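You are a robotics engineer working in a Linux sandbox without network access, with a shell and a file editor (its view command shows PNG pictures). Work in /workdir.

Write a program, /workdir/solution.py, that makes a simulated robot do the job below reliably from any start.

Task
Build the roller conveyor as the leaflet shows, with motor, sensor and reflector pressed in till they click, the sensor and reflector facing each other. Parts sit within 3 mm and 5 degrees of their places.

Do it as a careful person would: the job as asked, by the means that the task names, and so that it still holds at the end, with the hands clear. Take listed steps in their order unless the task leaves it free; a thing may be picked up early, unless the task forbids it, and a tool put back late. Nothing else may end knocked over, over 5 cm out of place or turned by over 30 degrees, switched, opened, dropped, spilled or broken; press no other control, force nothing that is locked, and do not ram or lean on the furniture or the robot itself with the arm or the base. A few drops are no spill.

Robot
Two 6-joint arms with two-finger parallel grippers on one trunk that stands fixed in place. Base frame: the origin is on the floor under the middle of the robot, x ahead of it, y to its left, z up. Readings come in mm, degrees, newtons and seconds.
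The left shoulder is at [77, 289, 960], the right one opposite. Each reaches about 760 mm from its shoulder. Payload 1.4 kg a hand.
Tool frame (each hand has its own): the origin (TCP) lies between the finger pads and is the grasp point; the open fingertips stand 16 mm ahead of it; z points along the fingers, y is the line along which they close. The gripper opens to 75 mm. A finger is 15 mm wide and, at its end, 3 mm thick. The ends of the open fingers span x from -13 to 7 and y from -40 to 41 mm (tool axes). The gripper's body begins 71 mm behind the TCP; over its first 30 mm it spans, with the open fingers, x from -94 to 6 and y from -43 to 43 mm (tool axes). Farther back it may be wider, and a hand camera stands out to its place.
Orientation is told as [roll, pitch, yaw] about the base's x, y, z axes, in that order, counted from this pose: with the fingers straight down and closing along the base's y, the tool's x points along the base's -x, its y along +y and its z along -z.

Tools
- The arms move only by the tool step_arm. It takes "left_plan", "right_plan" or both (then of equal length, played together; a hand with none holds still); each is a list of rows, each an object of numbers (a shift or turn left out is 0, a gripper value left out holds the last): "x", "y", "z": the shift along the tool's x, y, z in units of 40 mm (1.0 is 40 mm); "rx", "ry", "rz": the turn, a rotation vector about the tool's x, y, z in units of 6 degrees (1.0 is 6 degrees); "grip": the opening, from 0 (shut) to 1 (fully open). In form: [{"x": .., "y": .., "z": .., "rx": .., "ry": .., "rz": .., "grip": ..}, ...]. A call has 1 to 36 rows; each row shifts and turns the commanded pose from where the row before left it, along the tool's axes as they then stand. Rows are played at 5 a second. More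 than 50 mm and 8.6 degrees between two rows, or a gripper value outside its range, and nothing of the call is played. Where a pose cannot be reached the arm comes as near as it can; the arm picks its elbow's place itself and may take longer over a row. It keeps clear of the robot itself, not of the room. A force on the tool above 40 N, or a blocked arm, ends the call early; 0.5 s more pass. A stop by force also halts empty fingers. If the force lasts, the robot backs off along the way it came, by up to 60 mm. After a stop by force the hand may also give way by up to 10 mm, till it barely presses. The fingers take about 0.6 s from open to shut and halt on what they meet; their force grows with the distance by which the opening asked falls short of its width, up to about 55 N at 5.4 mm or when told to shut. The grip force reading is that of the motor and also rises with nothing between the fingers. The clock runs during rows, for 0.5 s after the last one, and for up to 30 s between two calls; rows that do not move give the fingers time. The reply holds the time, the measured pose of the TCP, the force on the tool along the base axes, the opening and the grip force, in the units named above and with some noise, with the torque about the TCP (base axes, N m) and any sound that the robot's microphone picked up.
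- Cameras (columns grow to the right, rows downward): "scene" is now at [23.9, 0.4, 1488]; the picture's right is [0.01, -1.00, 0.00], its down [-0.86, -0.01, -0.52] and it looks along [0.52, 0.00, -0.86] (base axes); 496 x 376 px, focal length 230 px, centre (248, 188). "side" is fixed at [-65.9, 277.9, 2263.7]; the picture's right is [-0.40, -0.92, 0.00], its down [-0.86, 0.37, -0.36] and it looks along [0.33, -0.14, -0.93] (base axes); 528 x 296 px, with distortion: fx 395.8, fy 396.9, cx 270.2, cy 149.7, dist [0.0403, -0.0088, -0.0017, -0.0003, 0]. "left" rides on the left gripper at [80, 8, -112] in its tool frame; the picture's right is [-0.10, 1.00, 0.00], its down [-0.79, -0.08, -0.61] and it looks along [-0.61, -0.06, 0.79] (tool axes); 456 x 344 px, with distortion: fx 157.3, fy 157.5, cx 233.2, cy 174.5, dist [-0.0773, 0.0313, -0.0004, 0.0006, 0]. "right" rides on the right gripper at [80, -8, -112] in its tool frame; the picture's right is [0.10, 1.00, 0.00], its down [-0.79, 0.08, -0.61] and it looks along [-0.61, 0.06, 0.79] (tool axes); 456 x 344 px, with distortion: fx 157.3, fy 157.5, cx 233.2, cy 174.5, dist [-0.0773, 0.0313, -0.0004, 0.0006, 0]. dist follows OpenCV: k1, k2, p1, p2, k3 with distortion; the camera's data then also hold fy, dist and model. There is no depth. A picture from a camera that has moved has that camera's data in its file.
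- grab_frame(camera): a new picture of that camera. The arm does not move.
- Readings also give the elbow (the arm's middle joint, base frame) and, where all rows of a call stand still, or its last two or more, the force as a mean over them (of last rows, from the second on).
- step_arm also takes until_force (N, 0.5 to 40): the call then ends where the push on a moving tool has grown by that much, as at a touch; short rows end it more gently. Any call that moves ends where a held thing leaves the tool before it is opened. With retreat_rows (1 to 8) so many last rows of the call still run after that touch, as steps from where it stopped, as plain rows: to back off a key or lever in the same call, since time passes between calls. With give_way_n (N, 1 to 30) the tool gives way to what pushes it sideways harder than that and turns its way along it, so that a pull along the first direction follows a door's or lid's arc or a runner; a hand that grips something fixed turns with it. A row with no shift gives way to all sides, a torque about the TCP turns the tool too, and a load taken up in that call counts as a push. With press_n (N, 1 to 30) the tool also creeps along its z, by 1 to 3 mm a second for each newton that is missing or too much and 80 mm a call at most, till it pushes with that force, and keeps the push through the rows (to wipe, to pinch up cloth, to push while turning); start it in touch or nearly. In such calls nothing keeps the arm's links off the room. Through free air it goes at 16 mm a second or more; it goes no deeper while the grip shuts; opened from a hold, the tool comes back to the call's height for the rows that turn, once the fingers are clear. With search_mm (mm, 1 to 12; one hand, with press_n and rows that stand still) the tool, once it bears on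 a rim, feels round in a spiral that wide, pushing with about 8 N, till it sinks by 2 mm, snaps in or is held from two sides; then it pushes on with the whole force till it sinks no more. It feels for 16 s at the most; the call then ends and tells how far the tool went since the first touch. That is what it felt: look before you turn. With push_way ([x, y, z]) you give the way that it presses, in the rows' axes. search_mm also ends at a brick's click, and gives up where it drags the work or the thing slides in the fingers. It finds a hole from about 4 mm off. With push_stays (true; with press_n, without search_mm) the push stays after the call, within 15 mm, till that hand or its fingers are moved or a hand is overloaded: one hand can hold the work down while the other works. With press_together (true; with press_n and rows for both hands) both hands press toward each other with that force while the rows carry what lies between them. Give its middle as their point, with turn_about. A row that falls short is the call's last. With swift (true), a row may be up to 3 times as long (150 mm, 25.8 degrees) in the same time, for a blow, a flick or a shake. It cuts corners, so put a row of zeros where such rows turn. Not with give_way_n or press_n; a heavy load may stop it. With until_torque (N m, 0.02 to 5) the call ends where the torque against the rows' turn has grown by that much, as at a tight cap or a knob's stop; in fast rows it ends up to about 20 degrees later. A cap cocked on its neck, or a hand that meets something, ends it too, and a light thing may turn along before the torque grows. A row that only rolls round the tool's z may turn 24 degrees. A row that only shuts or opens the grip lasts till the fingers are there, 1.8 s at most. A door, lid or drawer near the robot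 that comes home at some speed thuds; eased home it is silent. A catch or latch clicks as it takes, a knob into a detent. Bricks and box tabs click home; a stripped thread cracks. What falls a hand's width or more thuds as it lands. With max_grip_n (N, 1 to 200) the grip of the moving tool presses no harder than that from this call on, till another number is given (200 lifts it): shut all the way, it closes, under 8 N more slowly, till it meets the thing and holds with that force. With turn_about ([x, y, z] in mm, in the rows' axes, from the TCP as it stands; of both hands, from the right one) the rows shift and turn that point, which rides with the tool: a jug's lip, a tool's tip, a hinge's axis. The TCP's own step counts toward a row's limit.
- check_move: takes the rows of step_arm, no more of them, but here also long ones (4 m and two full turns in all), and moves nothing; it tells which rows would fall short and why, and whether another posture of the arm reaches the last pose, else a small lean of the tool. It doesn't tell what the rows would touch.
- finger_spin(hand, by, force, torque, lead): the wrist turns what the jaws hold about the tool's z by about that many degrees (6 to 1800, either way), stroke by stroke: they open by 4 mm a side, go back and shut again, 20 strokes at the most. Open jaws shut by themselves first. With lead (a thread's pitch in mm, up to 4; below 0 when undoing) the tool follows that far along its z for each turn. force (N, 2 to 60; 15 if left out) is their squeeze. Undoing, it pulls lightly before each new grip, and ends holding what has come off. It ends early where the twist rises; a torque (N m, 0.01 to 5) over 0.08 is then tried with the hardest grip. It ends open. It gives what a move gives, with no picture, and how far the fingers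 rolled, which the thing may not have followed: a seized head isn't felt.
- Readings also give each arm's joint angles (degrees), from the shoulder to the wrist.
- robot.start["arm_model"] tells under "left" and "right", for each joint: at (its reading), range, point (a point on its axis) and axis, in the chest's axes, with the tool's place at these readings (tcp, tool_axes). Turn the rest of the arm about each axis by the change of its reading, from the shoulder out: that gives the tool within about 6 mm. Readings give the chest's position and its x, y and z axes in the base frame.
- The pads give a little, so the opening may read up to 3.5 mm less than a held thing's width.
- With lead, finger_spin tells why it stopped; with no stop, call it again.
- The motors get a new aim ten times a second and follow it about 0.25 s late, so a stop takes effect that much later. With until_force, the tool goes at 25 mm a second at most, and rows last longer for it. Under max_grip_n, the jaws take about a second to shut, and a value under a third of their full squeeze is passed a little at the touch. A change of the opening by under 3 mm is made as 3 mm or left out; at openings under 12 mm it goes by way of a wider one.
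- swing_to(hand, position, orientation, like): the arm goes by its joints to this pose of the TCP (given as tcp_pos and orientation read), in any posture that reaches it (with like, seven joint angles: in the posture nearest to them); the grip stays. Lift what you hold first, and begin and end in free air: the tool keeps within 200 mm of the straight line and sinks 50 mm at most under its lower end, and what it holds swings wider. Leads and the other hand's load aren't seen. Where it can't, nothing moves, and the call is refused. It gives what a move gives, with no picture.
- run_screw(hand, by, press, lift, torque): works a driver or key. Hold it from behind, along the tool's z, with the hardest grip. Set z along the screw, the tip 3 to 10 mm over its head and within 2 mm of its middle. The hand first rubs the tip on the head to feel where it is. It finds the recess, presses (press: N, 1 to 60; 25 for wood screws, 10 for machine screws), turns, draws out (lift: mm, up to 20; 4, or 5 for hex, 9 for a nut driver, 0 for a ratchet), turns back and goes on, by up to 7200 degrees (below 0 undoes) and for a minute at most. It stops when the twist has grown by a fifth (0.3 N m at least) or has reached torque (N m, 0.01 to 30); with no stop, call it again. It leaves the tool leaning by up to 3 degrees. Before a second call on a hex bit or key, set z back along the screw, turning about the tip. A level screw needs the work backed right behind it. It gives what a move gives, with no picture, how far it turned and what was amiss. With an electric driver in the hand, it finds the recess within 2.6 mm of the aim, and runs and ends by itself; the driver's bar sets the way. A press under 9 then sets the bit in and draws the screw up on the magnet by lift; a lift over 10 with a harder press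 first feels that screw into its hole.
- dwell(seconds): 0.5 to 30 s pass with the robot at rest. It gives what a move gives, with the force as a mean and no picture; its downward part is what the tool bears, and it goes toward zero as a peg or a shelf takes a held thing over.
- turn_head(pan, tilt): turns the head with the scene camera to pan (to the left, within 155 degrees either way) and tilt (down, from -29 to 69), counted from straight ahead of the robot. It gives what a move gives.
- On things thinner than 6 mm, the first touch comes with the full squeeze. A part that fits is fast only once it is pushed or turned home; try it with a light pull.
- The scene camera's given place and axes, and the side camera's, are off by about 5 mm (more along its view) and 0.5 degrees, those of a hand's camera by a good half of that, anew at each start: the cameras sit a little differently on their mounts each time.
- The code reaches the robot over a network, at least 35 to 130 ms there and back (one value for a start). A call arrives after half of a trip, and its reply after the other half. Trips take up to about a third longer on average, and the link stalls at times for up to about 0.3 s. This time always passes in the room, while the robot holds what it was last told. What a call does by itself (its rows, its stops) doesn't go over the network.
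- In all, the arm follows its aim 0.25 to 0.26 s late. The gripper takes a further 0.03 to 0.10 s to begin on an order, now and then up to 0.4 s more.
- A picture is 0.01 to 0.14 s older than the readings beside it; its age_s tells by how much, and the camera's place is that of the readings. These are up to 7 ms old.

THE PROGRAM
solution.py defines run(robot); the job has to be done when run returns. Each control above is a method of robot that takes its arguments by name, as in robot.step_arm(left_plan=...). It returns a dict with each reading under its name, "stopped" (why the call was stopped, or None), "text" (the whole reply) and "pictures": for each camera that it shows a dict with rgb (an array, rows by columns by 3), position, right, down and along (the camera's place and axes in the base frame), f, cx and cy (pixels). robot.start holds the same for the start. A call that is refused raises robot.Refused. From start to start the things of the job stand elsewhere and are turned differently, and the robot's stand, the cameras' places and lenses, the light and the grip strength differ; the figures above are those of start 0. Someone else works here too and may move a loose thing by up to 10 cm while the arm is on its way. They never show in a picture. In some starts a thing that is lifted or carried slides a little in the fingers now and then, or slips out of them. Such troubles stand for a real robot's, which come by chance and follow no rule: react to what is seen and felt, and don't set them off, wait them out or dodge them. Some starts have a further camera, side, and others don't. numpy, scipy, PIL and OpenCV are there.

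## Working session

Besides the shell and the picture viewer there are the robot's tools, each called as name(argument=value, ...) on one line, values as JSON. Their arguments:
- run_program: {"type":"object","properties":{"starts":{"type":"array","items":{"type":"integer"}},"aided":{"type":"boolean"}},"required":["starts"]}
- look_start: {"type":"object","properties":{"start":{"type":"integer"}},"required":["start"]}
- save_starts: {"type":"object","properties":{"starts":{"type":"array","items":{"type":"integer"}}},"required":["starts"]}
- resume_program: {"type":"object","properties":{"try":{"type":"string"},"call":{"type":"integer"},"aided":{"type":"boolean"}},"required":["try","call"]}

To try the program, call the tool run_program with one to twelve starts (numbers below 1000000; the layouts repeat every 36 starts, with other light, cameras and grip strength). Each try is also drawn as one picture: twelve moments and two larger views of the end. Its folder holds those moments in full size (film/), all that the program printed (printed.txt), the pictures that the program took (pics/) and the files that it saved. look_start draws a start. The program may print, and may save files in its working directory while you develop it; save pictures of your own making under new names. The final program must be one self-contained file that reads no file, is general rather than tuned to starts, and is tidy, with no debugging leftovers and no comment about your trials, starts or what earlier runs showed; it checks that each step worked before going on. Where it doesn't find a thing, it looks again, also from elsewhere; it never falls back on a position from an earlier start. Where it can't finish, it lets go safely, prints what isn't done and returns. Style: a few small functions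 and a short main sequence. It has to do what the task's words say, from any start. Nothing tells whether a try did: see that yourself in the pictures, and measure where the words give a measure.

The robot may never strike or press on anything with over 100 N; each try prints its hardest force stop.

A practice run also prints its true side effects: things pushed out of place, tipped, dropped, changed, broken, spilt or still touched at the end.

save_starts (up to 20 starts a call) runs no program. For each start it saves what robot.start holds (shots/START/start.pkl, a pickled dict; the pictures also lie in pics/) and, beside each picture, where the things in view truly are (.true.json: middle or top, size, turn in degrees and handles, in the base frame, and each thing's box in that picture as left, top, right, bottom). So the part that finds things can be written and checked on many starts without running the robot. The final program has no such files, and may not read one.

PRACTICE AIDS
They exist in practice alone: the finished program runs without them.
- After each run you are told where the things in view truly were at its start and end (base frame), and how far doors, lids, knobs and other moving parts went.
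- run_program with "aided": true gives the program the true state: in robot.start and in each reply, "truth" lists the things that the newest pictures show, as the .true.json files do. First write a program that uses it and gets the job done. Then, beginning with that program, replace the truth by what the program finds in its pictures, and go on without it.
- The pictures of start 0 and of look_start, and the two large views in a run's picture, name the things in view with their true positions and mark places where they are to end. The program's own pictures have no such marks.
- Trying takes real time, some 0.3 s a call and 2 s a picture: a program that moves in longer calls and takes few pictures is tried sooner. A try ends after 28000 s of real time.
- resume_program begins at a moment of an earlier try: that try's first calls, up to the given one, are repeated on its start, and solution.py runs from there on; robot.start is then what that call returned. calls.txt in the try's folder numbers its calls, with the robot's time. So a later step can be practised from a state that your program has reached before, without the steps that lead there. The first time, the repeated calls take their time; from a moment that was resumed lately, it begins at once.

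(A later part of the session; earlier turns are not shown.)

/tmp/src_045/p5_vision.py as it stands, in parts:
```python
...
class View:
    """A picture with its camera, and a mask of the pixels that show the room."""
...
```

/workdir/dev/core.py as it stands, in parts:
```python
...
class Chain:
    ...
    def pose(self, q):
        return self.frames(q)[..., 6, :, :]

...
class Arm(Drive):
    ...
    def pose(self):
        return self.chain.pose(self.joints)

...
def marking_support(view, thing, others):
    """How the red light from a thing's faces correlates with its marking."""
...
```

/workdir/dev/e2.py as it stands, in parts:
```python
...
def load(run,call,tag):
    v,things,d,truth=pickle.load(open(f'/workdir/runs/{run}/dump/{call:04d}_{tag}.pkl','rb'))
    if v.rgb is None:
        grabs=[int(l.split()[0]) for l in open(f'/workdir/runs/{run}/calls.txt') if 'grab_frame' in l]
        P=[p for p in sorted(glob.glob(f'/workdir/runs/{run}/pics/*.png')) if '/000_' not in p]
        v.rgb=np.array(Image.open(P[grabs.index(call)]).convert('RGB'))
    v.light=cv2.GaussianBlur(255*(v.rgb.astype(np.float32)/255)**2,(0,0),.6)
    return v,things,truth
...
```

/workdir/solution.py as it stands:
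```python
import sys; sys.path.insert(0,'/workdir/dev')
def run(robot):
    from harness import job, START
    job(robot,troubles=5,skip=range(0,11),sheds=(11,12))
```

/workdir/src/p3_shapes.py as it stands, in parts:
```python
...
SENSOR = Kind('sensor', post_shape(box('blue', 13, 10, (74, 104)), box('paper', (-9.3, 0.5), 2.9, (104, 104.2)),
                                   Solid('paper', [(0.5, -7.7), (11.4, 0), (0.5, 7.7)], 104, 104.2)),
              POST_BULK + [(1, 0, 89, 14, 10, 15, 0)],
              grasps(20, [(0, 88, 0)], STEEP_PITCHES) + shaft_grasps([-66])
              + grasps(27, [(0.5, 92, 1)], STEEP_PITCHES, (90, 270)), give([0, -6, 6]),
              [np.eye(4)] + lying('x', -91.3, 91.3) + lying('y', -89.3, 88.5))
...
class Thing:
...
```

run_program(starts=[203,209,204,205,206,207], aided=true)

```text
start 203: the program ran to its end; ended at 1073 s after 537 calls; force stops 0; side effects: none; picture: runs/046_start203/film.png
truly, at the start (base frame, mm): conveyor bed middle [512.0, 57.0, 752.0], turned -95.0 degrees; side frame middle [431.0, 435.0, 775.0], turned -93.0 degrees; guide rail middle [298.0, 353.0, 748.0], turned 99.0 degrees; side frame middle [696.0, 449.0, 775.0], turned -61.0 degrees; guide rail middle [370.0, 339.0, 748.0], turned 87.0 degrees; drive roller middle [560.0, -448.0, 751.0], turned 20.0 degrees; steel roller middle [296.0, -295.0, 751.0], turned 169.0 degrees; steel roller middle [315.0, -41.0, 751.0], turned -153.0 degrees; steel roller middle [432.0, -182.0, 759.0], turned -88.0 degrees; steel roller middle [707.0, -328.0, 751.0], turned 103.0 degrees; end stop middle [559.0, -344.0, 770.0], turned -97.0 degrees; gear motor middle [627.0, -216.0, 754.0], turned 34.0 degrees; light sensor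 middle [545.0, -201.0, 800.0], turned -101.0 degrees; reflector middle [533.0, -265.0, 800.0], turned -101.0 degrees; roller cradle middle [433.0, -224.0, 746.0], turned -88.0 degrees; post stand middle [539.0, -233.0, 749.0], turned -101.0 degrees
truly, at the end (base frame, mm): conveyor bed middle [512.0, 57.0, 752.0], turned -95.0 degrees; side frame middle [431.0, 435.0, 775.0], turned -93.0 degrees; guide rail middle [298.0, 353.0, 748.0], turned 99.0 degrees; side frame middle [696.0, 449.0, 775.0], turned -61.0 degrees; guide rail middle [370.0, 339.0, 748.0], turned 87.0 degrees; drive roller middle [560.0, -448.0, 751.0], turned 20.0 degrees; steel roller middle [296.0, -295.0, 751.0], turned 169.0 degrees; steel roller middle [315.0, -41.0, 751.0], turned -153.0 degrees; steel roller middle [432.0, -182.0, 759.0], turned -88.0 degrees; steel roller middle [707.0, -328.0, 751.0], turned 103.0 degrees; end stop middle [559.0, -344.0, 770.0], turned -97.0 degrees; gear motor middle [627.0, -216.0, 754.0], turned 34.0 degrees; light sensor middle [422.0, 25.0, 803.0], turned -95.0 degrees; reflector middle [343.0, -440.0, 750.0], turned -179.0 degrees; roller cradle middle [433.0, -224.0, 746.0], turned -88.0 degrees; post stand middle [534.0, -234.0, 749.0], turned -102.0 degrees
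not finished: 12 too many troubles

start 209: the program ran to its end; ended at 629 s after 285 calls; force stops 0; side effects: conv mirror is still touched; picture: runs/046_start209/film.png
truly, at the start (base frame, mm): conveyor bed middle [418.0, 132.0, 752.0], turned -85.0 degrees; side frame middle [444.0, 482.0, 775.0], turned -96.0 degrees; guide rail middle [279.0, 391.0, 748.0], turned -72.0 degrees; side frame middle [670.0, 388.0, 775.0], turned 24.0 degrees; guide rail middle [357.0, 410.0, 748.0], turned -78.0 degrees; drive roller middle [363.0, -204.0, 759.0], turned -94.0 degrees; steel roller middle [359.0, -248.0, 759.0], turned -94.0 degrees; steel roller middle [284.0, -113.0, 751.0], turned 1.0 degrees; steel roller middle [544.0, -346.0, 751.0], turned 101.0 degrees; steel roller middle [237.0, 58.0, 751.0], turned -165.0 degrees; end stop middle [408.0, -347.0, 770.0], turned -100.0 degrees; gear motor middle [235.0, -165.0, 754.0], turned -73.0 degrees; light sensor middle [484.0, -101.0, 800.0], turned -79.0 degrees; reflector middle [496.0, -165.0, 800.0], turned -79.0 degrees; roller cradle middle [366.0, -159.0, 746.0], turned -94.0 degrees; conveyor leaflet middle [699.0, 74.0, 873.0], turned -84.0 degrees
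truly, at the end (base frame, mm): conveyor bed middle [418.0, 132.0, 752.0], turned -85.0 degrees; side frame middle [444.0, 482.0, 775.0], turned -96.0 degrees; guide rail middle [279.0, 391.0, 748.0], turned -72.0 degrees; side frame middle [670.0, 388.0, 775.0], turned 24.0 degrees; guide rail middle [357.0, 410.0, 748.0], turned -78.0 degrees; drive roller middle [363.0, -204.0, 759.0], turned -94.0 degrees; steel roller middle [359.0, -248.0, 759.0], turned -94.0 degrees; steel roller middle [284.0, -113.0, 751.0], turned 1.0 degrees; steel roller middle [544.0, -346.0, 751.0], turned 101.0 degrees; steel roller middle [237.0, 58.0, 751.0], turned -165.0 degrees; end stop middle [408.0, -347.0, 770.0], turned -100.0 degrees; gear motor middle [235.0, -165.0, 754.0], turned -73.0 degrees; light sensor middle [334.0, 84.0, 803.0], turned -85.0 degrees; reflector middle [192.0, 554.0, 971.0], turned -29.0 degrees
not finished: 12 too many troubles

start 204: the program ran to its end; ended at 710 s after 347 calls; force stops 0; side effects: none; picture: runs/046_start204/film.png
truly, at the start (base frame, mm): conveyor bed middle [517.0, 199.0, 752.0], turned -86.0 degrees; side frame middle [445.0, 500.0, 775.0], turned -100.0 degrees; guide rail middle [340.0, 426.0, 748.0], turned 76.0 degrees; side frame middle [624.0, 504.0, 775.0], turned 20.0 degrees; guide rail middle [327.0, 223.0, 748.0], turned -74.0 degrees; drive roller middle [328.0, 46.0, 751.0], turned 177.0 degrees; steel roller middle [391.0, -260.0, 759.0], turned -80.0 degrees; steel roller middle [710.0, -179.0, 751.0], turned -77.0 degrees; steel roller middle [466.0, -135.0, 751.0], turned 176.0 degrees; steel roller middle [284.0, 56.0, 751.0], turned -3.0 degrees; end stop middle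 [625.0, -266.0, 770.0], turned -74.0 degrees; gear motor middle [591.0, 16.0, 757.0], turned -84.0 degrees; light sensor middle [539.0, -123.0, 800.0], turned -93.0 degrees; reflector middle [535.0, -188.0, 800.0], turned -93.0 degrees; roller cradle middle [376.0, -172.0, 746.0], turned -80.0 degrees; post stand middle [537.0, -156.0, 749.0], turned -93.0 degrees
truly, at the end (base frame, mm): conveyor bed middle [517.0, 199.0, 752.0], turned -86.0 degrees; side frame middle [445.0, 500.0, 775.0], turned -100.0 degrees; guide rail middle [340.0, 426.0, 748.0], turned 76.0 degrees; side frame middle [624.0, 504.0, 775.0], turned 20.0 degrees; guide rail middle [327.0, 223.0, 748.0], turned -74.0 degrees; drive roller middle [328.0, 46.0, 751.0], turned 177.0 degrees; steel roller middle [391.0, -260.0, 759.0], turned -80.0 degrees; steel roller middle [710.0, -179.0, 751.0], turned -77.0 degrees; steel roller middle [466.0, -135.0, 751.0], turned 176.0 degrees; steel roller middle [284.0, 56.0, 751.0], turned -3.0 degrees; end stop middle [625.0, -266.0, 770.0], turned -74.0 degrees; gear motor middle [591.0, 16.0, 757.0], turned -84.0 degrees; light sensor middle [433.0, 153.0, 803.0], turned -85.0 degrees; reflector middle [608.0, 166.0, 803.0], turned -85.0 degrees
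built 77

start 205: the program ran to its end; ended at 1035 s after 527 calls; force stops 0; side effects: none; picture: runs/046_start205/film.png
truly, at the start (base frame, mm): conveyor bed middle [457.0, 45.0, 752.0], turned -12.0 degrees; side frame middle [488.0, 326.0, 775.0], turned -89.0 degrees; guide rail middle [316.0, 415.0, 748.0], turned -92.0 degrees; side frame middle [612.0, 375.0, 775.0], turned -68.0 degrees; guide rail middle [404.0, 298.0, 748.0], turned 66.0 degrees; drive roller middle [402.0, -284.0, 759.0], turned -91.0 degrees; steel roller middle [585.0, -389.0, 751.0], turned -84.0 degrees; steel roller middle [347.0, -430.0, 751.0], turned -44.0 degrees; steel roller middle [599.0, -438.0, 751.0], turned -85.0 degrees; steel roller middle [301.0, -298.0, 751.0], turned -178.0 degrees; end stop middle [630.0, -344.0, 770.0], turned -85.0 degrees; gear motor middle [661.0, -289.0, 754.0], turned 37.0 degrees; light sensor middle [521.0, -207.0, 800.0], turned -91.0 degrees; reflector middle [519.0, -272.0, 800.0], turned -91.0 degrees; roller cradle middle [403.0, -238.0, 746.0], turned -91.0 degrees; post stand middle [520.0, -239.0, 749.0], turned -91.0 degrees
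truly, at the end (base frame, mm): conveyor bed middle [457.0, 45.0, 752.0], turned -12.0 degrees; side frame middle [488.0, 326.0, 775.0], turned -89.0 degrees; guide rail middle [316.0, 415.0, 748.0], turned -92.0 degrees; side frame middle [612.0, 375.0, 775.0], turned -68.0 degrees; guide rail middle [404.0, 298.0, 748.0], turned 66.0 degrees; drive roller middle [402.0, -284.0, 759.0], turned -91.0 degrees; steel roller middle [585.0, -389.0, 751.0], turned -84.0 degrees; steel roller middle [347.0, -430.0, 751.0], turned -44.0 degrees; steel roller middle [599.0, -438.0, 751.0], turned -85.0 degrees; steel roller middle [301.0, -298.0, 751.0], turned -178.0 degrees; end stop middle [630.0, -344.0, 770.0], turned -85.0 degrees; gear motor middle [661.0, -289.0, 754.0], turned 37.0 degrees; light sensor middle [478.0, -50.0, 803.0], turned 167.0 degrees; reflector middle [434.0, -455.0, 750.0], turned 150.0 degrees; roller cradle middle [403.0, -238.0, 746.0], turned -91.0 degrees; post stand middle [517.0, -240.0, 749.0], turned -91.0 degrees
not finished: 12 the reflector is not in its place

start 206: the program ran to its end; ended at 614 s after 281 calls; force stops 0; side effects: none; picture: runs/046_start206/film.png
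truly, at the start (base frame, mm): conveyor bed middle [341.0, 115.0, 752.0], turned 151.0 degrees; side frame middle [388.0, 446.0, 775.0], turned -85.0 degrees; guide rail middle [226.0, 436.0, 748.0], turned -71.0 degrees; side frame middle [569.0, 485.0, 775.0], turned -33.0 degrees; guide rail middle [315.0, 408.0, 748.0], turned -93.0 degrees; drive roller middle [341.0, -239.0, 759.0], turned -85.0 degrees; steel roller middle [437.0, -421.0, 751.0], turned -22.0 degrees; steel roller middle [330.0, -107.0, 759.0], turned -85.0 degrees; steel roller middle [204.0, -210.0, 751.0], turned 34.0 degrees; steel roller middle [337.0, -195.0, 759.0], turned -85.0 degrees; end stop middle [463.0, -324.0, 770.0], turned -111.0 degrees; gear motor middle [222.0, -107.0, 754.0], turned -155.0 degrees; light sensor middle [534.0, -168.0, 800.0], turned -86.0 degrees; reflector middle [538.0, -233.0, 800.0], turned -86.0 degrees; roller cradle middle [337.0, -193.0, 746.0], turned -85.0 degrees; post stand middle [536.0, -201.0, 749.0], turned -86.0 degrees
truly, at the end (base frame, mm): conveyor bed middle [341.0, 115.0, 752.0], turned 151.0 degrees; side frame middle [388.0, 446.0, 775.0], turned -85.0 degrees; guide rail middle [226.0, 436.0, 748.0], turned -71.0 degrees; side frame middle [569.0, 485.0, 775.0], turned -33.0 degrees; guide rail middle [315.0, 408.0, 748.0], turned -93.0 degrees; drive roller middle [341.0, -239.0, 759.0], turned -85.0 degrees; steel roller middle [440.0, -431.0, 751.0], turned -21.0 degrees; steel roller middle [330.0, -107.0, 759.0], turned -85.0 degrees; steel roller middle [204.0, -210.0, 751.0], turned 34.0 degrees; steel roller middle [337.0, -195.0, 759.0], turned -85.0 degrees; end stop middle [463.0, -324.0, 770.0], turned -111.0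 degrees; gear motor middle [222.0, -107.0, 754.0], turned -155.0 degrees; light sensor middle [349.0, 211.0, 803.0], turned 151.0 degrees; reflector middle [263.0, 58.0, 803.0], turned 151.0 degrees
built 59

start 207: the program ran to its end; ended at 679 s after 320 calls; force stops 0; side effects: none; picture: runs/046_start207/film.png
truly, at the start (base frame, mm): conveyor bed middle [520.0, 163.0, 752.0], turned -91.0 degrees; side frame middle [480.0, 471.0, 775.0], turned -86.0 degrees; guide rail middle [325.0, 469.0, 748.0], turned 53.0 degrees; side frame middle [590.0, 443.0, 775.0], turned -77.0 degrees; guide rail middle [423.0, 515.0, 748.0], turned 94.0 degrees; drive roller middle [425.0, -186.0, 759.0], turned -84.0 degrees; steel roller middle [598.0, -329.0, 751.0], turned 93.0 degrees; steel roller middle [303.0, 13.0, 751.0], turned 27.0 degrees; steel roller middle [321.0, -171.0, 751.0], turned -172.0 degrees; steel roller middle [488.0, -366.0, 751.0], turned 22.0 degrees; end stop middle [569.0, -277.0, 770.0], turned -101.0 degrees; gear motor middle [626.0, -110.0, 754.0], turned 111.0 degrees; light sensor middle [536.0, -96.0, 800.0], turned -89.0 degrees; reflector middle [537.0, -161.0, 800.0], turned -89.0 degrees; roller cradle middle [421.0, -141.0, 746.0], turned -84.0 degrees
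truly, at the end (base frame, mm): conveyor bed middle [520.0, 162.0, 752.0], turned -91.0 degrees; side frame middle [480.0, 471.0, 775.0], turned -86.0 degrees; guide rail middle [325.0, 469.0, 748.0], turned 53.0 degrees; side frame middle [590.0, 443.0, 775.0], turned -77.0 degrees; guide rail middle [423.0, 515.0, 748.0], turned 94.0 degrees; drive roller middle [425.0, -186.0, 759.0], turned -84.0 degrees; steel roller middle [598.0, -329.0, 751.0], turned 93.0 degrees; steel roller middle [303.0, 13.0, 751.0], turned 27.0 degrees; steel roller middle [321.0, -171.0, 751.0], turned -172.0 degrees; steel roller middle [490.0, -372.0, 751.0], turned 21.0 degrees; end stop middle [569.0, -277.0, 770.0], turned -101.0 degrees; gear motor middle [626.0, -110.0, 754.0], turned 111.0 degrees; light sensor middle [432.0, 124.0, 803.0], turned -90.0 degrees; reflector middle [607.0, 121.0, 803.0], turned -92.0 degrees
built 71
```

```bash
cd /workdir; cp dev/final.py solution.py; for s in 203 209 205; do echo == $s; awk '/FORCED SHED reflector/{p=1} p' runs/046_start$s/notes.txt | grep -E "TROUBLE|take|seek|detour|meeting|offered|taken|gripped|sunk|check|EVENT|down 2" | cut -c1-125 | head -26; done; echo == 205 sensor; awk '/FORCED SHED sensor/{p=1} /STEP 12/{p=0} p' runs/046_start205/notes.txt | grep -E "TROUBLE|take|seek|detour|twins|gripped|load|check|refresh sensor" | cut -c1-150 | head -30
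```

```text
== 203
251 545s TROUBLE forced shed
272 585s seek reflector 0.45 ([320.0, -386.0, 750.0], -121.0, 93) [-1.0 0.0 -0.1] off [9.1 -2.6 -32.7]
285 617s take reflector 14.25 right 31 34.00
294 634s gripped 25.00 14 [-0.0 -0.3 -1.1 -0.1 -0.0 -0.2]
296 636s gripped 25.10 14 [-0.6 0.2 -0.6 -0.1 0.2 -0.3]
300 641s gripped 25.00 14 [0.5 -0.7 -5.4 -0.4 -0.2 -0.3]
303 644s TROUBLE the reflector is not in the fingers as it should be
317 668s take reflector 16.28 right 31 34.00
326 685s gripped 25.10 14 [-0.6 0.7 -0.4 0.2 0.6 0.0]
329 689s gripped 25.00 14 [0.3 -0.3 -2.5 0.2 0.0 0.4]
332 692s gripped 25.00 14 [0.6 -0.2 -5.2 -0.1 0.1 0.1]
333 694s TROUBLE the reflector is not in the fingers as it should be
347 716s take reflector 20.00 right 31 34.00
356 733s gripped 25.00 14 [-0.3 -0.2 -0.1 0.3 -0.1 0.0]
358 735s gripped 25.00 14 [-0.4 -0.3 -0.5 0.2 -0.1 0.0]
361 739s gripped 25.10 14 [-0.9 0.2 -4.9 0.1 0.2 -0.2]
363 742s TROUBLE the reflector is not in the fingers as it should be
377 764s take reflector 22.40 right 50 34.00
385 779s gripped 13.00 14 [0.1 -0.4 0.6 -0.1 -0.2 0.2]
387 781s detour inf 18.96
391 795s down 2 [-0.2 0.8 -2.7 0.2 0.0 -0.0]
397 805s take reflector 21.61 right 31 34.00
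405 821s gripped 25.00 14 [0.4 -0.5 0.4 -0.2 -0.6 0.1]
408 824s gripped 25.00 14 [-0.9 0.8 -2.3 0.1 -0.3 0.0]
411 828s gripped 25.20 14 [-0.8 0.7 -5.2 -0.0 -0.4 0.0]
413 830s TROUBLE the reflector is not in the fingers as it should be
== 209
225 492s TROUBLE forced shed
246 539s seek reflector 0.92 ([534.0, 388.0, 750.0], -25.0, 93) [1.0 0.2 -0.1] off [8.6 2.1 -33.2]
259 576s take reflector 80.71 left 50 34.00
267 594s gripped 12.90 14 [-0.8 0.0 2.0 0.1 -0.2 0.1]
269 596s detour inf 999.00
269 596s TROUBLE no way to put the reflector down
276 611s detour inf 999.00
276 611s TROUBLE no way to put the reflector down
279 617s detour inf 999.00
279 617s TROUBLE no way to put the reflector down
282 623s detour inf 999.00
282 623s TROUBLE no way to put the reflector down
285 628s detour inf 999.00
285 628s TROUBLE no way to put the reflector down
== 205
208 415s TROUBLE forced shed
229 459s seek reflector 0.89 ([434.0, -454.0, 750.0], -60.0, 93) [1.0 0.2 -0.1] off [0.3 -6.5 -40.5]
235 472s take reflector 23.05 right 50 34.00
243 488s gripped 12.90 14 [1.3 0.5 0.5 -0.0 -0.1 -0.1]
245 490s detour inf 19.02
250 508s down 2 [-0.4 -0.1 0.6 -0.2 -0.1 0.0]
257 519s take reflector 14.46 right 31 34.00
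265 534s gripped 25.40 14 [-0.4 0.5 1.5 0.3 -0.3 -0.2]
269 540s gripped 23.40 14 [-0.2 -1.2 -3.1 -0.9 0.2 0.0]
273 545s gripped 12.90 14 [0.9 0.0 -6.5 -0.1 -0.3 -0.2]
275 547s detour inf 8.85
280 565s down 2 [-1.1 -1.1 -0.8 -0.2 0.6 -0.1]
287 580s take reflector 25.97 right 48 34.00
295 595s gripped 13.30 14 [0.1 -0.3 -0.2 0.2 -0.2 -0.0]
297 597s detour inf 21.71
302 616s down 2 [0.5 1.4 0.6 0.4 -0.1 0.1]
309 626s take reflector 21.36 right 31 34.00
319 642s gripped 25.00 14 [0.0 -1.1 1.5 -0.1 -0.3 -0.1]
324 647s gripped 25.00 14 [0.6 -0.8 -2.0 -0.0 -0.1 -0.3]
327 651s gripped 16.00 14 [-1.8 -0.0 -9.3 0.1 1.3 -0.8]
331 655s TROUBLE the reflector is not in the fingers as it should be
345 677s take reflector 24.06 right 31 34.00
353 692s gripped 25.40 14 [0.0 0.1 -0.2 0.2 -0.1 0.2]
356 695s gripped 25.40 14 [0.1 -0.1 -1.9 0.0 -0.1 0.2]
360 699s gripped 13.30 14 [-0.0 -0.0 -6.4 -0.0 0.1 -0.1]
362 701s detour inf 8.85
== 205 sensor
100 197s TROUBLE forced shed
119 235s seek sensor 0.70 ([468.0, -440.0, 753.0], -65.0, 88) [1.0 0.0 0.0] off [-2.2 -5.6 -34.4]
121 244s twins [1.20] [0] [1.20]
124 252s refresh sensor 1.00 0.85 5.91 off [-0.0 -4.8 -38.9]
124 252s twins [0.86 0.85] [-0.00 -0.00] [0.86 0.85]
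124 252s take sensor 15.05 right 46 34.00
127 259s refresh sensor 1.00 0.77 1.36 off [-0.9 -4.0 -38.4]
127 259s twins [0.78 0.76] [-0.00 -0.00] [1.63 1.61]
131 263s twins [0.54 0.54] [-0.00 -0.00] [2.17 2.15]
132 265s gripped 17.90 14 [0.3 0.1 1.4 -0.1 -0.4 -0.1]
136 269s gripped 13.30 14 [-0.1 0.1 -2.4 -0.1 -0.1 -0.0]
138 271s load 0.70 0 [-0.7 0.1 -1.1 0.1 -3.9 -0.1] 13.30
138 271s detour inf 11.74
141 284s load 0.70 0 [-0.0 0.1 -0.8 -0.0 -1.0 -0.0] 12.90
152 309s refresh sensor 1.00 0.83 5.98 off [0.0 -4.3 -38.2]
152 309s twins [0.83 0.83] [0.00 0.00] [3.00 2.98]
152 309s take sensor 7.09 left 13 40.00
155 316s refresh sensor 1.00 0.63 1.91 off [-1.1 -4.2 -39.3]
155 316s twins [0.63 0.63] [-0.00 -0.00] [3.63 3.61]
159 321s twins [0.64 0.63] [0.00 0.00] [4.27 4.24]
160 322s gripped 19.10 20 [-0.1 0.4 -1.3 -0.0 0.3 -0.1]
162 324s load 0.77 0 [0.1 -0.4 -0.2 -0.1 0.7 0.3] 19.10
168 344s load 0.70 0 [4.7 0.0 -0.1 -0.1 -1.3 0.2] 19.10
193 382s check True 0.81 0 [-1.6 0.2 1.8 -0.1 0.4 -0.5] true [40.3 -88.6 51.8] err [-0.6 -0.7 2.1]
```

```bash
cd /workdir/dev; cat > sn1.py <<'EOF'
from rv import *
import glob
def relight(v):
    w=copy.copy(v); V=View.__new__(View); return v
for d in ['046_start205','046_start203','046_start204','046_start206','046_start207','046_start209']+[f'045_start{s}' for s in (202,204,205,206,207,208,210,211,212)]:
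    L=[l.split() for l in open(f'../runs/{d}/notes.txt')]; on=False; out=[]
    for l in L:
        if l[2]=='STEP': on=l[3]=='11'
        if on and l[2]=='twins' and len(l)>7: votes=l[-2:]
        if on and l[2]=='load':
            v,things,_,truth=pickle.load(open(f'../runs/{d}/dump/{int(l[0]):04d}_load.pkl','rb')); p=things[0]
            if p.kind.name!='sensor': continue
            v.light=np.float32(v.rgb); p.kind=SENSOR; q=Thing(SENSOR,p.pose@SENSOR.twins[1])
            out.append(f'{marking_support(v,p,[]):.2f}/{marking_support(v,q,[]):.2f}')
    print(d,votes,*out)
EOF
grep -n "self.light" ../src/p5_vision.py; grep -n "twins" ../src/p3_shapes.py; timeout 200 python3 sn1.py; grep -n "def sight(self)" -A8 ../src/p9_work.py
```

```text
19:        self.light = cv2.GaussianBlur(255 * (self.rgb.astype(np.float32) / 255) ** 2, (0, 0), 0.6)
185:        self.twins = [np.eye(4)] + [turn('z', 180)] * (not half_turn)      # moves after which it looks much the same
261:LEAFLET.twins = [shift(x, y) for x in (0, -12, 10) for y in sorted(range(-80, 81, 20), key=abs)]
262:MOTOR.twins = [shift(z=15) @ turn('x', a) @ shift(z=-15) for a in (0, 90, 180, 270)]
273:        self.votes = 0.0         # for each of its twins, from close views
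046_start205 ['[4.27', '4.24]'] 0.12/-0.02 0.00/0.00 0.00/0.00 -0.00/-0.00 -0.00/0.00
046_start203 ['[4.24', '4.18]'] 0.68/0.49 0.00/0.00 0.00/-0.00 -0.00/-0.00 -0.00/-0.00
046_start204 ['[6.11', '6.07]'] 0.51/0.49 0.00/0.00 -0.00/-0.00 -0.00/-0.00 -0.00/-0.00
046_start206 ['[7.03', '6.31]'] 0.32/0.09 -0.00/-0.00 -0.00/-0.00 0.51/0.26 0.70/0.56
046_start207 ['[9.71', '9.00]'] 0.53/0.53 -0.00/-0.00 -0.00/-0.00 0.58/0.39 0.65/0.43
046_start209 ['[8.24', '7.57]'] 0.60/0.47 -0.00/-0.00 -0.00/-0.00 0.40/0.22 0.39/0.28
045_start202 ['[7.13', '6.12]'] 0.57/0.32 0.57/0.35
045_start204 ['[3.75', '3.33]'] 0.56/0.53 0.50/0.49
045_start205 ['[6.31', '5.28]'] 0.35/0.11 0.72/0.50
045_start206 ['[2.60', '2.14]'] 0.73/0.53 0.70/0.49 0.79/0.62 0.75/0.60
045_start207 ['[5.62', '5.10]'] 0.55/0.54 0.54/0.54
045_start208 ['[10.38', '9.44]'] 0.59/0.56 0.48/0.47 0.48/0.44 0.65/0.51
045_start210 ['[7.25', '6.11]'] 0.84/0.60 0.68/0.48
045_start211 ['[11.76', '10.19]'] 0.79/0.62 0.82/0.69 0.56/0.40 0.30/0.10
045_start212 ['[4.66', '3.93]'] 0.24/0.06 0.33/0.23
316:    def sight(self):
317-        """Measure the seat, and with both cameras the part in the fingers."""
318-        views, motion = self.views()
319-        measure_play(self.cell, views, self.part)
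320-        sight_load(self.arm, views, self.cell.things, 3 if len(views) > 1 else 0.3, motion @ self.arm.pose)
321-        self.seat = inv(motion) @ seats_of(self.cell, self.step)[self.index]
322-        note('both', self.offset(), view=(views[-1], [self.part] + self.cell.assembly))  #dbg
323-
324-    def offset(self):  #dbg
```

```bash
cd /workdir; grep -n "def shaft_grasps" -A32 src/p3_shapes.py; grep -n "def put_aside" -B40 -A16 src/p9_work.py src/p8_cell.py | head -150; grep -n "no way to put" -B22 -A12 src/p*.py | sed -n 1,140p
```

```text
151:def shaft_grasps(steep):
152-    """Grasps on a post's shaft. Those with a steep pitch sit low, so that the fingers' backs clear its head."""
153-    return [(tool @ shift(z=-4), width, cost) for z, pitches in ((36, steep), (50, [-130, -110, -90, -76, 76, 90, 110]))
154-            for tool, width, cost in grasps(14, [(0, z, 1)], pitches, (0, 90, 180, 270))]
155-
156-
157-def sideways(width, height, points, sides=(-90, 90)):
158-    """Grasps on the top and the bottom of a part that has fallen on its side."""
159-    return [g for side in sides for g in grasps(width, points, PITCHES, facing=shift(z=height) @ turn('x', side))]
160-
161-
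162-def give(leans, skews=(0,), lean_cost=1.0):
163-    """Leans and skews of the hand which a part follows as the fingers shut, cheapest first, with their cost."""
164-    return sorted([(lean, skew, lean_cost * (lean / 12) ** 2 + (skew / 12) ** 2 + bool(lean or skew))
165-                   for lean in leans for skew in skews], key=lambda option: option[2])
166-
167-
168-def tipped(degrees, half_width):
169-    """A part's pose on one of its long bottom edges, from which it falls flat, and the cost of that."""
170-    edge = shift(y=-np.sign(degrees) * half_width)
171-    return edge @ turn('x', degrees) @ inv(edge), (degrees / 15) ** 2
172-
173-
174-def lying(axis, *angles):
175-    """Poses of a post that has fallen over and lies on its collar."""
176-    return [shift(z=12) @ turn(axis, angle) @ shift(z=-12) for angle in angles]
177-
178-
179-class Kind:
180-    """What all things of one sort share. Parts lie along their x; posts face along it."""
181-
182-    def __init__(self, name, shape, bulk, grips=(), slack=give([0]), rests=(np.eye(4),), tips=(), half_turn=False):
183-        self.name, self.shape, self.slack, self.rests, self.half_turn = name, shape, slack, rests, half_turn
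src/p9_work.py-182-    tool = place @ inv(arm.hold)
src/p9_work.py-183-    lower(arm, tool, 6)
src/p9_work.py-184-    arm.settle(shift(z=5) @ tool, 2, (40, 40, 50))
src/p9_work.py-185-    for depth in (2, 6, 10):
src/p9_work.py-186-        lower(arm, tool, -depth, 0)
src/p9_work.py-187-        note('down', depth, arm.miss(tool, tool[:3, 3]))  #dbg
src/p9_work.py-188-        if arm.pose[2, 3] > tool[2, 3] - depth + 3:
src/p9_work.py-189-            break
src/p9_work.py-190-    arm.load.pose = rested(arm.load.kind, place, [])
src/p9_work.py-191-    let_go(cell, arm)
src/p9_work.py-192-
src/p9_work.py-193-
src/p9_work.py-194-def putting(cell, arm, places):
src/p9_work.py-195-    """The cost of letting go at these poses of the held part, or a little above them if the fingers stand out under it."""
src/p9_work.py-196-    return np.min([effort(arm, shift(z=3 + drop) @ places @ inv(arm.hold), opened(arm.width, 4), cell.things, 0) + 2 * drop
src/p9_work.py-197-                   for drop in (0, 6, 13)], 0)
src/p9_work.py-198-
src/p9_work.py-199-
src/p9_work.py-200-def shed(cell, arm, places, cost):
src/p9_work.py-201-    """Lower a part that sits anyhow in the fingers onto the roomiest of some places, let go, and have it looked for."""
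src/p9_work.py-202-    part, reach = arm.load, arm.load.kind.shape.radius
src/p9_work.py-203-    tools = flat(*places[:, :2, 3].T, TABLE + 22, yaw_of(places)) @ DOWN
src/p9_work.py-204-    cost += effort(arm, tools, 75, cell.things) - clearance(moved(tools, np.array([(0, 0, 0, reach)])), cell.things, 0) / 2
src/p9_work.py-205-    if not np.isfinite(cost).any():
src/p9_work.py-206-        raise Trouble(f'no way to put the {part.kind.name} down')
src/p9_work.py-207-    tool = tools[cost.argmin()]
src/p9_work.py-208-    hover_over(cell.use(arm), tool, reach + 20, arm.width, cell.things)
src/p9_work.py-209-    with contextlib.suppress(Trouble):
src/p9_work.py-210-        for height in np.linspace(reach, 0, int(reach / 6)):
src/p9_work.py-211-            lower(arm, tool, height, 0)
src/p9_work.py-212-            note('shed', height, arm.miss(arm.over(tool, height), tool[:3, 3]), arm.width)  #dbg
src/p9_work.py-213-            if arm.pose[2, 3] > tool[2, 3] + height + 8:
src/p9_work.py-214-                break
src/p9_work.py-215-    part.pose, arm.load = arm.held, None
src/p9_work.py-216-    cell.lose(part)
src/p9_work.py-217-    arm.relax()
src/p9_work.py-218-    arm.grip(75)
src/p9_work.py-219-    arm.rise(60)
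src/p9_work.py-220-
src/p9_work.py-221-
src/p9_work.py:222:def put_aside(cell, arm, wanted=()):
src/p9_work.py-223-    """Set the held part down where it is not in the way of the wanted ones."""
src/p9_work.py-224-    places, cost = side_places(cell, arm.load, wanted)
src/p9_work.py-225-    if arm.load.unseen > 1:
src/p9_work.py-226-        return shed(cell, arm, places, cost)
src/p9_work.py-227-    cost += putting(cell, arm, places)
src/p9_work.py-228-    if not np.isfinite(cost).any():
src/p9_work.py-229-        raise Trouble(f'no way to put the {arm.load.kind.name} down')
src/p9_work.py-230-    set_down(cell, cell.use(arm), places[cost.argmin()])
src/p9_work.py-231-
src/p9_work.py-232-
src/p9_work.py-233-def hand_over(cell, arm, plan):
src/p9_work.py-234-    """Pass the held part to the other hand, which comes at it along its fingers."""
src/p9_work.py-235-    part, other = arm.load, arm.partner
src/p9_work.py-236-    pose, grasp = plan.meeting(arm)
src/p9_work.py-237-    arm.travel(pose @ inv(arm.hold), cell.things)
src/p9_work.py-238-    part.pose, grip = arm.held, part.kind.grips[grasp]
src/p9_work.py-184-    arm.settle(shift(z=5) @ tool, 2, (40, 40, 50))
src/p9_work.py-185-    for depth in (2, 6, 10):
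src/p9_work.py-186-        lower(arm, tool, -depth, 0)
src/p9_work.py-187-        note('down', depth, arm.miss(tool, tool[:3, 3]))  #dbg
src/p9_work.py-188-        if arm.pose[2, 3] > tool[2, 3] - depth + 3:
src/p9_work.py-189-            break
src/p9_work.py-190-    arm.load.pose = rested(arm.load.kind, place, [])
src/p9_work.py-191-    let_go(cell, arm)
src/p9_work.py-192-
src/p9_work.py-193-
src/p9_work.py-194-def putting(cell, arm, places):
src/p9_work.py-195-    """The cost of letting go at these poses of the held part, or a little above them if the fingers stand out under it."""
src/p9_work.py-196-    return np.min([effort(arm, shift(z=3 + drop) @ places @ inv(arm.hold), opened(arm.width, 4), cell.things, 0) + 2 * drop
src/p9_work.py-197-                   for drop in (0, 6, 13)], 0)
src/p9_work.py-198-
src/p9_work.py-199-
src/p9_work.py-200-def shed(cell, arm, places, cost):
src/p9_work.py-201-    """Lower a part that sits anyhow in the fingers onto the roomiest of some places, let go, and have it looked for."""
src/p9_work.py-202-    part, reach = arm.load, arm.load.kind.shape.radius
src/p9_work.py-203-    tools = flat(*places[:, :2, 3].T, TABLE + 22, yaw_of(places)) @ DOWN
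src/p9_work.py-204-    cost += effort(arm, tools, 75, cell.things) - clearance(moved(tools, np.array([(0, 0, 0, reach)])), cell.things, 0) / 2
src/p9_work.py-205-    if not np.isfinite(cost).any():
src/p9_work.py:206:        raise Trouble(f'no way to put the {part.kind.name} down')
src/p9_work.py-207-    tool = tools[cost.argmin()]
src/p9_work.py-208-    hover_over(cell.use(arm), tool, reach + 20, arm.width, cell.things)
src/p9_work.py-209-    with contextlib.suppress(Trouble):
src/p9_work.py-210-        for height in np.linspace(reach, 0, int(reach / 6)):
src/p9_work.py-211-            lower(arm, tool, height, 0)
src/p9_work.py-212-            note('shed', height, arm.miss(arm.over(tool, height), tool[:3, 3]), arm.width)  #dbg
src/p9_work.py-213-            if arm.pose[2, 3] > tool[2, 3] + height + 8:
src/p9_work.py-214-                break
src/p9_work.py-215-    part.pose, arm.load = arm.held, None
src/p9_work.py-216-    cell.lose(part)
src/p9_work.py-217-    arm.relax()
src/p9_work.py-218-    arm.grip(75)
src/p9_work.py-219-    arm.rise(60)
src/p9_work.py-220-
src/p9_work.py-221-
src/p9_work.py-222-def put_aside(cell, arm, wanted=()):
src/p9_work.py-223-    """Set the held part down where it is not in the way of the wanted ones."""
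src/p9_work.py-224-    places, cost = side_places(cell, arm.load, wanted)
src/p9_work.py-225-    if arm.load.unseen > 1:
src/p9_work.py-226-        return shed(cell, arm, places, cost)
src/p9_work.py-227-    cost += putting(cell, arm, places)
src/p9_work.py-228-    if not np.isfinite(cost).any():
src/p9_work.py:229:        raise Trouble(f'no way to put the {arm.load.kind.name} down')
src/p9_work.py-230-    set_down(cell, cell.use(arm), places[cost.argmin()])
src/p9_work.py-231-
src/p9_work.py-232-
src/p9_work.py-233-def hand_over(cell, arm, plan):
src/p9_work.py-234-    """Pass the held part to the other hand, which comes at it along its fingers."""
src/p9_work.py-235-    part, other = arm.load, arm.partner
src/p9_work.py-236-    pose, grasp = plan.meeting(arm)
src/p9_work.py-237-    arm.travel(pose @ inv(arm.hold), cell.things)
src/p9_work.py-238-    part.pose, grip = arm.held, part.kind.grips[grasp]
src/p9_work.py-239-    other.travel(part.pose @ grip @ shift(z=-60), cell.things + [part], 50)
src/p9_work.py-240-    for back in (25, 0):
src/p9_work.py-241-        view = cell.look(other)
--
src/p9_work.py-496-        quality = refit(views, part, starts, seat, (2, 2, 2, 2, 2, 2), cell.besides(part)) if views else 1
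src/p9_work.py-497-        part.fitted = self.arm.clicked if part.kind in CLICKING else quality > 0.3 and distance(part.kind, part.pose, seat) < 7
src/p9_work.py-498-        note('check', part.fitted, quality, getattr(part, 'option', 0), untwist(inv(seat) @ part.pose), view=(views[-1], [part] + cell.assembly) if views else None)  #dbg
src/p9_work.py-499-        if part.fitted:
src/p9_work.py-500-            part.pose = seat
src/p9_work.py-501-
src/p9_work.py-502-
src/p9_work.py-503-def deliver(cell, arm, step):
src/p9_work.py-504-    """Take the held part to its seat, or to a place on the table from which a better grasp leads there."""
src/p9_work.py-505-    part, plan = arm.load, plan_for(cell, arm.load, step)
src/p9_work.py-506-    direct = plan.seating(arm, inv(arm.hold), opened(arm.width, 4), 0) + 5 * part.failed.count(arm.grasp)
src/p9_work.py-507-    cell.use(arm)
src/p9_work.py-508-    if direct.min() > REGRASP:
src/p9_work.py-509-        places, onward, _ = plan.detours
src/p9_work.py-510-        indirect = onward + putting(cell, arm, places)
src/p9_work.py-511-        note('detour', direct.min(), indirect.min(initial=999))  #dbg
src/p9_work.py-512-        if (indirect < direct.min()).any():
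src/p9_work.py-513-            part.failed.append(arm.grasp)
src/p9_work.py-514-            return set_down(cell, arm, places[indirect.argmin()])
src/p9_work.py-515-    if np.isinf(direct.min()) and part.kind.falls:
src/p9_work.py-516-        return hand_over(cell, arm, plan)
src/p9_work.py-517-    if np.isinf(direct.min()):
src/p9_work.py:518:        raise Trouble(f'no way to put the {part.kind.name} down')
src/p9_work.py-519-    fitting = Fitting(cell, arm, step, direct.argmin())
src/p9_work.py-520-    part.failed.append(arm.grasp)
src/p9_work.py-521-    fitting.insert()
src/p9_work.py-522-    if part.kind in CLICKING:
src/p9_work.py-523-        fitting.press(arm.hold[:3, 3], 12, 18)
src/p9_work.py-524-    let_go(cell, arm)
src/p9_work.py-525-    if part.kind in CLICKING and not arm.clicked:
src/p9_work.py-526-        fitting.poke()
src/p9_work.py-527-    fitting.check()
src/p9_work.py-528-
src/p9_work.py-529-
src/p9_work.py-530-def take_hold(cell, take, thing):
```

```bash
cd /workdir; sed -n 530,720p src/p9_work.py; grep -n "def side_places" -A22 src/p*.py
```

```text
def take_hold(cell, take, thing):
    """Shut the fingers on a thing of the assembly. Return where that arm found the grasp."""
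    arm = cell.use(take.arm)
    hover_over(arm, take.tool, 45, take.opening, cell.things)
    for height in (20, 0):
        tool = inv(sight_assembly(cell, arm, thing)[1]) @ take.tool
        lower(arm, tool, height)
        arm.settle(arm.over(tool, height), 2)
    arm.grip(0)
    return tool


def sight_slots(cell, parts):
    """Measure from near by how far some parts that lie in the frames' slots have slid to a side."""
    points, axis = np.concatenate([t.spots() for t in parts]), cell.bed.pose[:3, 1]
    options = [(*viewpoint(arm, points, 165, cell.things, cell.besides(*parts), across=axis), arm) for arm in cell.arms]
    pose, cost, arm = min(options, key=lambda option: option[1] + 2 * option[2].parked)
    if np.isfinite(cost):
        cell.use(arm).travel(pose, cell.things, 75)
        view = sight_assembly(cell, arm, parts[-1])[0]
        for part in parts:
            part.pose = fit([view], [part], part.pose, (9, 0.5, 0.3, 0.1, 0.2, 0.3), FINE[1:], cell.besides(part)).motion @ part.pose
    offsets = [(t.middle - cell.bed.middle) @ axis for t in parts]
    note('slots', cost, offsets, view=(view, [parts[-1]] + cell.assembly) if np.isfinite(cost) else None)  #dbg
    return np.array(offsets)


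def true_up(cell, kinds):
    """Shift the fitted parts of these kinds that lie too far to a side back to the middle."""
    parts = [t for t in cell.assembly if t.kind in kinds]
    for _ in range(4):
        offsets = sight_slots(cell, parts)
        part, offset = max(zip(parts, offsets), key=lambda pair: abs(pair[1]))
        if abs(offset) < 1.7:
            return
        take = best_take(cell.arms, part, (0, 0), cell.besides(part), give(LEANS if part.kind in ROLLERS else [0]))
        note('true', offset, take.cost, take.arm.side, take.grasp, take.opening)  #dbg
        if take.cost > AWKWARD:
            return
        arm, back = take.arm, shift(*-np.clip(offset, -2.4, 2.4) * cell.bed.pose[:3, 1])
        take_hold(cell, take, part)
        arm.relax()
        goal = shift(z=0.5) @ back @ sight_assembly(cell, arm, part)[1] @ arm.pose
        for within in (0, 0.9, 1.2):
            arm.nudge(inv(sight_assembly(cell, arm, part)[1]) @ goal, part.middle, within, (30, 30, 30))
        part.pose = back @ part.pose
        release(arm)


def draw_nearer(cell, step):
    """If a seat lies at the end of the arms' reach, drag the bed a little nearer by one of its sockets."""
    bed, ways = cell.bed, shift(*np.r_[[(0, 0)], circle(0, 0, 28, 12)].T)
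    upright = np.abs(step.kind.grips[:, 2, 1]) < 0.1
    tools = ways[:, None, None] @ seats_of(cell, step)[:, None] @ step.kind.grips[upright]
    cost = np.min([np.minimum(strain(arm.chain, arm.chain.solve(tools)) + step.kind.costs[upright], 40)
                   + norm(tools[..., :3, 3] - arm.chain.base, axis=-1) / 200 for arm in cell.arms], (0, 2, 3))
    cost[1:][clearance(moved(ways[1:] @ bed.pose, BED.balls), cell.besides(*cell.assembly), 0) < 15] = np.inf
    if cost[0] < 7 or cost.argmin() == 0:
        return
    way = ways[cost.argmin(), :3, 3]
    crosswise = 20 * (1 + (bed.pose @ BED.grips)[:, :3, 2] @ way / norm(way))      # the wrist bends under such a pull
    take = best_take(cell.arms, bed, (crosswise, crosswise), cell.besides(bed))
    note('draw', cost, take.cost, way)  #dbg
    if take.tool is not None:
        arm, tool = take.arm, take_hold(cell, take, bed)
        for force in range(0, 22, 3):
            if abs(arm.width - BED.widths[0]) < 4 and (arm.pose - tool)[:3, 3] @ way < 0.8 * way @ way:
                arm.glide([shift(*way) @ tool], arm.bend(force * (0.8 * way / norm(way) + [0, 0, 0.6]), np.zeros(3)))
                note('drawn', force, arm.width, (arm.pose - tool)[:3, 3])  #dbg
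        release(arm)
        cell.follow_bed()


def recover(cell):
    """After a mishap: get the hands up, keep in them only what is really there, and see where the bed is."""
    for arm in cell.arms:
        if arm.load:
            arm.load.pose = arm.held
        if arm.pose[2, 3] < TABLE + 130:
            arm.bias, arm.lost = np.zeros(6), True
            arm.relax()
            if not arm.load and arm.width < 70:
                arm.grip(opened(arm.width, 5))
            arm.rise(60)
        if arm.load:
            arm.grip(0)
        if arm.load and arm.width < 1.5:
            cell.lose(arm.load)
            arm.load = None
        elif arm.load and abs(arm.width - arm.load.kind.widths[arm.grasp]) > 6:
            arm.load.unseen += 2
    cell.follow_bed()
    cell.doubt_holders()
    cell.shaken = False


def advance(cell, step):
    """Get a part for this step, unless a hand holds one, and take it one stage on."""
    arm = next((arm for arm in cell.arms if arm.load), None)
    if not arm:
        cell.complete(step.kind)
        draw_nearer(cell, step)
        arm = pick(cell, *choose(cell, step))
    if arm.load.kind is step.kind and arm.load.unseen < 2:
        deliver(cell, arm, step)
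    else:
        put_aside(cell, arm, cell.loose(step.kind))


def install(cell, step):
    """Work at a step, and over its mishaps, till its part is in its place."""
    goal = len(cell.assembly) + 1
    for _ in range(14):
        try:
            if cell.shaken:
                recover(cell)
            if len(cell.assembly) < goal:
                advance(cell, step)
            if len(cell.assembly) == goal:
                for kinds in ROLLERS, [STOP]:
                    if step.kind in kinds:
                        true_up(cell, kinds)
                return
        except Trouble as trouble:
            print('trying again:', trouble)
            note('TROUBLE', trouble)  #dbg
            cell.mishaps, cell.shaken = cell.mishaps + 1, True
    if len(cell.assembly) < goal:
        raise Trouble(f'the {step.kind.name} is not in its place')


def put_away(cell):
    """Set down whatever is still in a hand, and park the arms."""
    for arm in [arm for arm in cell.arms if arm.load] * 3:
        with contextlib.suppress(Trouble):
            recover(cell)
            if arm.load:
                put_aside(cell, arm)
    for arm in cell.arms * 2:
        with contextlib.suppress(Trouble):
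            cell.use(arm)


def run(robot):
    cell = Cell(robot)
    try:
        get_to_know(cell)
        for step in STEPS:
            install(cell, step)
        print('the conveyor is built')
    except Trouble as trouble:
        print('not finished:', trouble)
    finally:
        put_away(cell)
src/p9_work.py:45:def side_places(cell, part, wanted):
src/p9_work.py-46-    """Places on the table for a part that is in the way, and how much each would still be in the way of these parts."""
src/p9_work.py-47-    places = free_places(part, cell.besides(part), cell.rim)
src/p9_work.py-48-    apart = np.min([norm(places[:, :3, 3] - t.middle, axis=1) for t in wanted] + [np.full(len(places), 240)], 0)
src/p9_work.py-49-    return places, (240 - apart) / 5 + cramped(places[:, 0, 3])
src/p9_work.py-50-
src/p9_work.py-51-
src/p9_work.py-52-def make_room(cell, plan, take):
src/p9_work.py-53-    """If a part is awkward to get at, see whether a neighbour had better be moved first. Return a part and its grasp."""
src/p9_work.py-54-    options = [(take.cost, plan.part, take)]
src/p9_work.py-55-    for other in cell.besides(plan.part, *cell.assembly):
src/p9_work.py-56-        if take.cost > AWKWARD and other.kind in STOCK and other.kind.grips is not None and norm(other.middle - plan.part.middle) < 250:
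src/p9_work.py-57-            eased = 1.15 * plan.take(other).cost + 3 + 8 * (other.kind in POSTS)
src/p9_work.py-58-            if eased < take.cost:
src/p9_work.py-59-                places, cost = side_places(cell, other, [plan.part])
src/p9_work.py-60-                after = put_costs(cell.arms, other.kind, places, cell.besides(other)) + cost[:, None, None]
src/p9_work.py-61-                removal = best_take(cell.arms, other, after.min(0, initial=np.inf), cell.besides(other))
src/p9_work.py-62-                options.append((eased + removal.cost / 2, other, removal))
src/p9_work.py-63-    note('room', [o[0] for o in options], [o[1].kind.name for o in options])  #dbg
src/p9_work.py-64-    return min(options, key=lambda option: option[0])[1:]
src/p9_work.py-65-
src/p9_work.py-66-
src/p9_work.py-67-def choose(cell, step):
```

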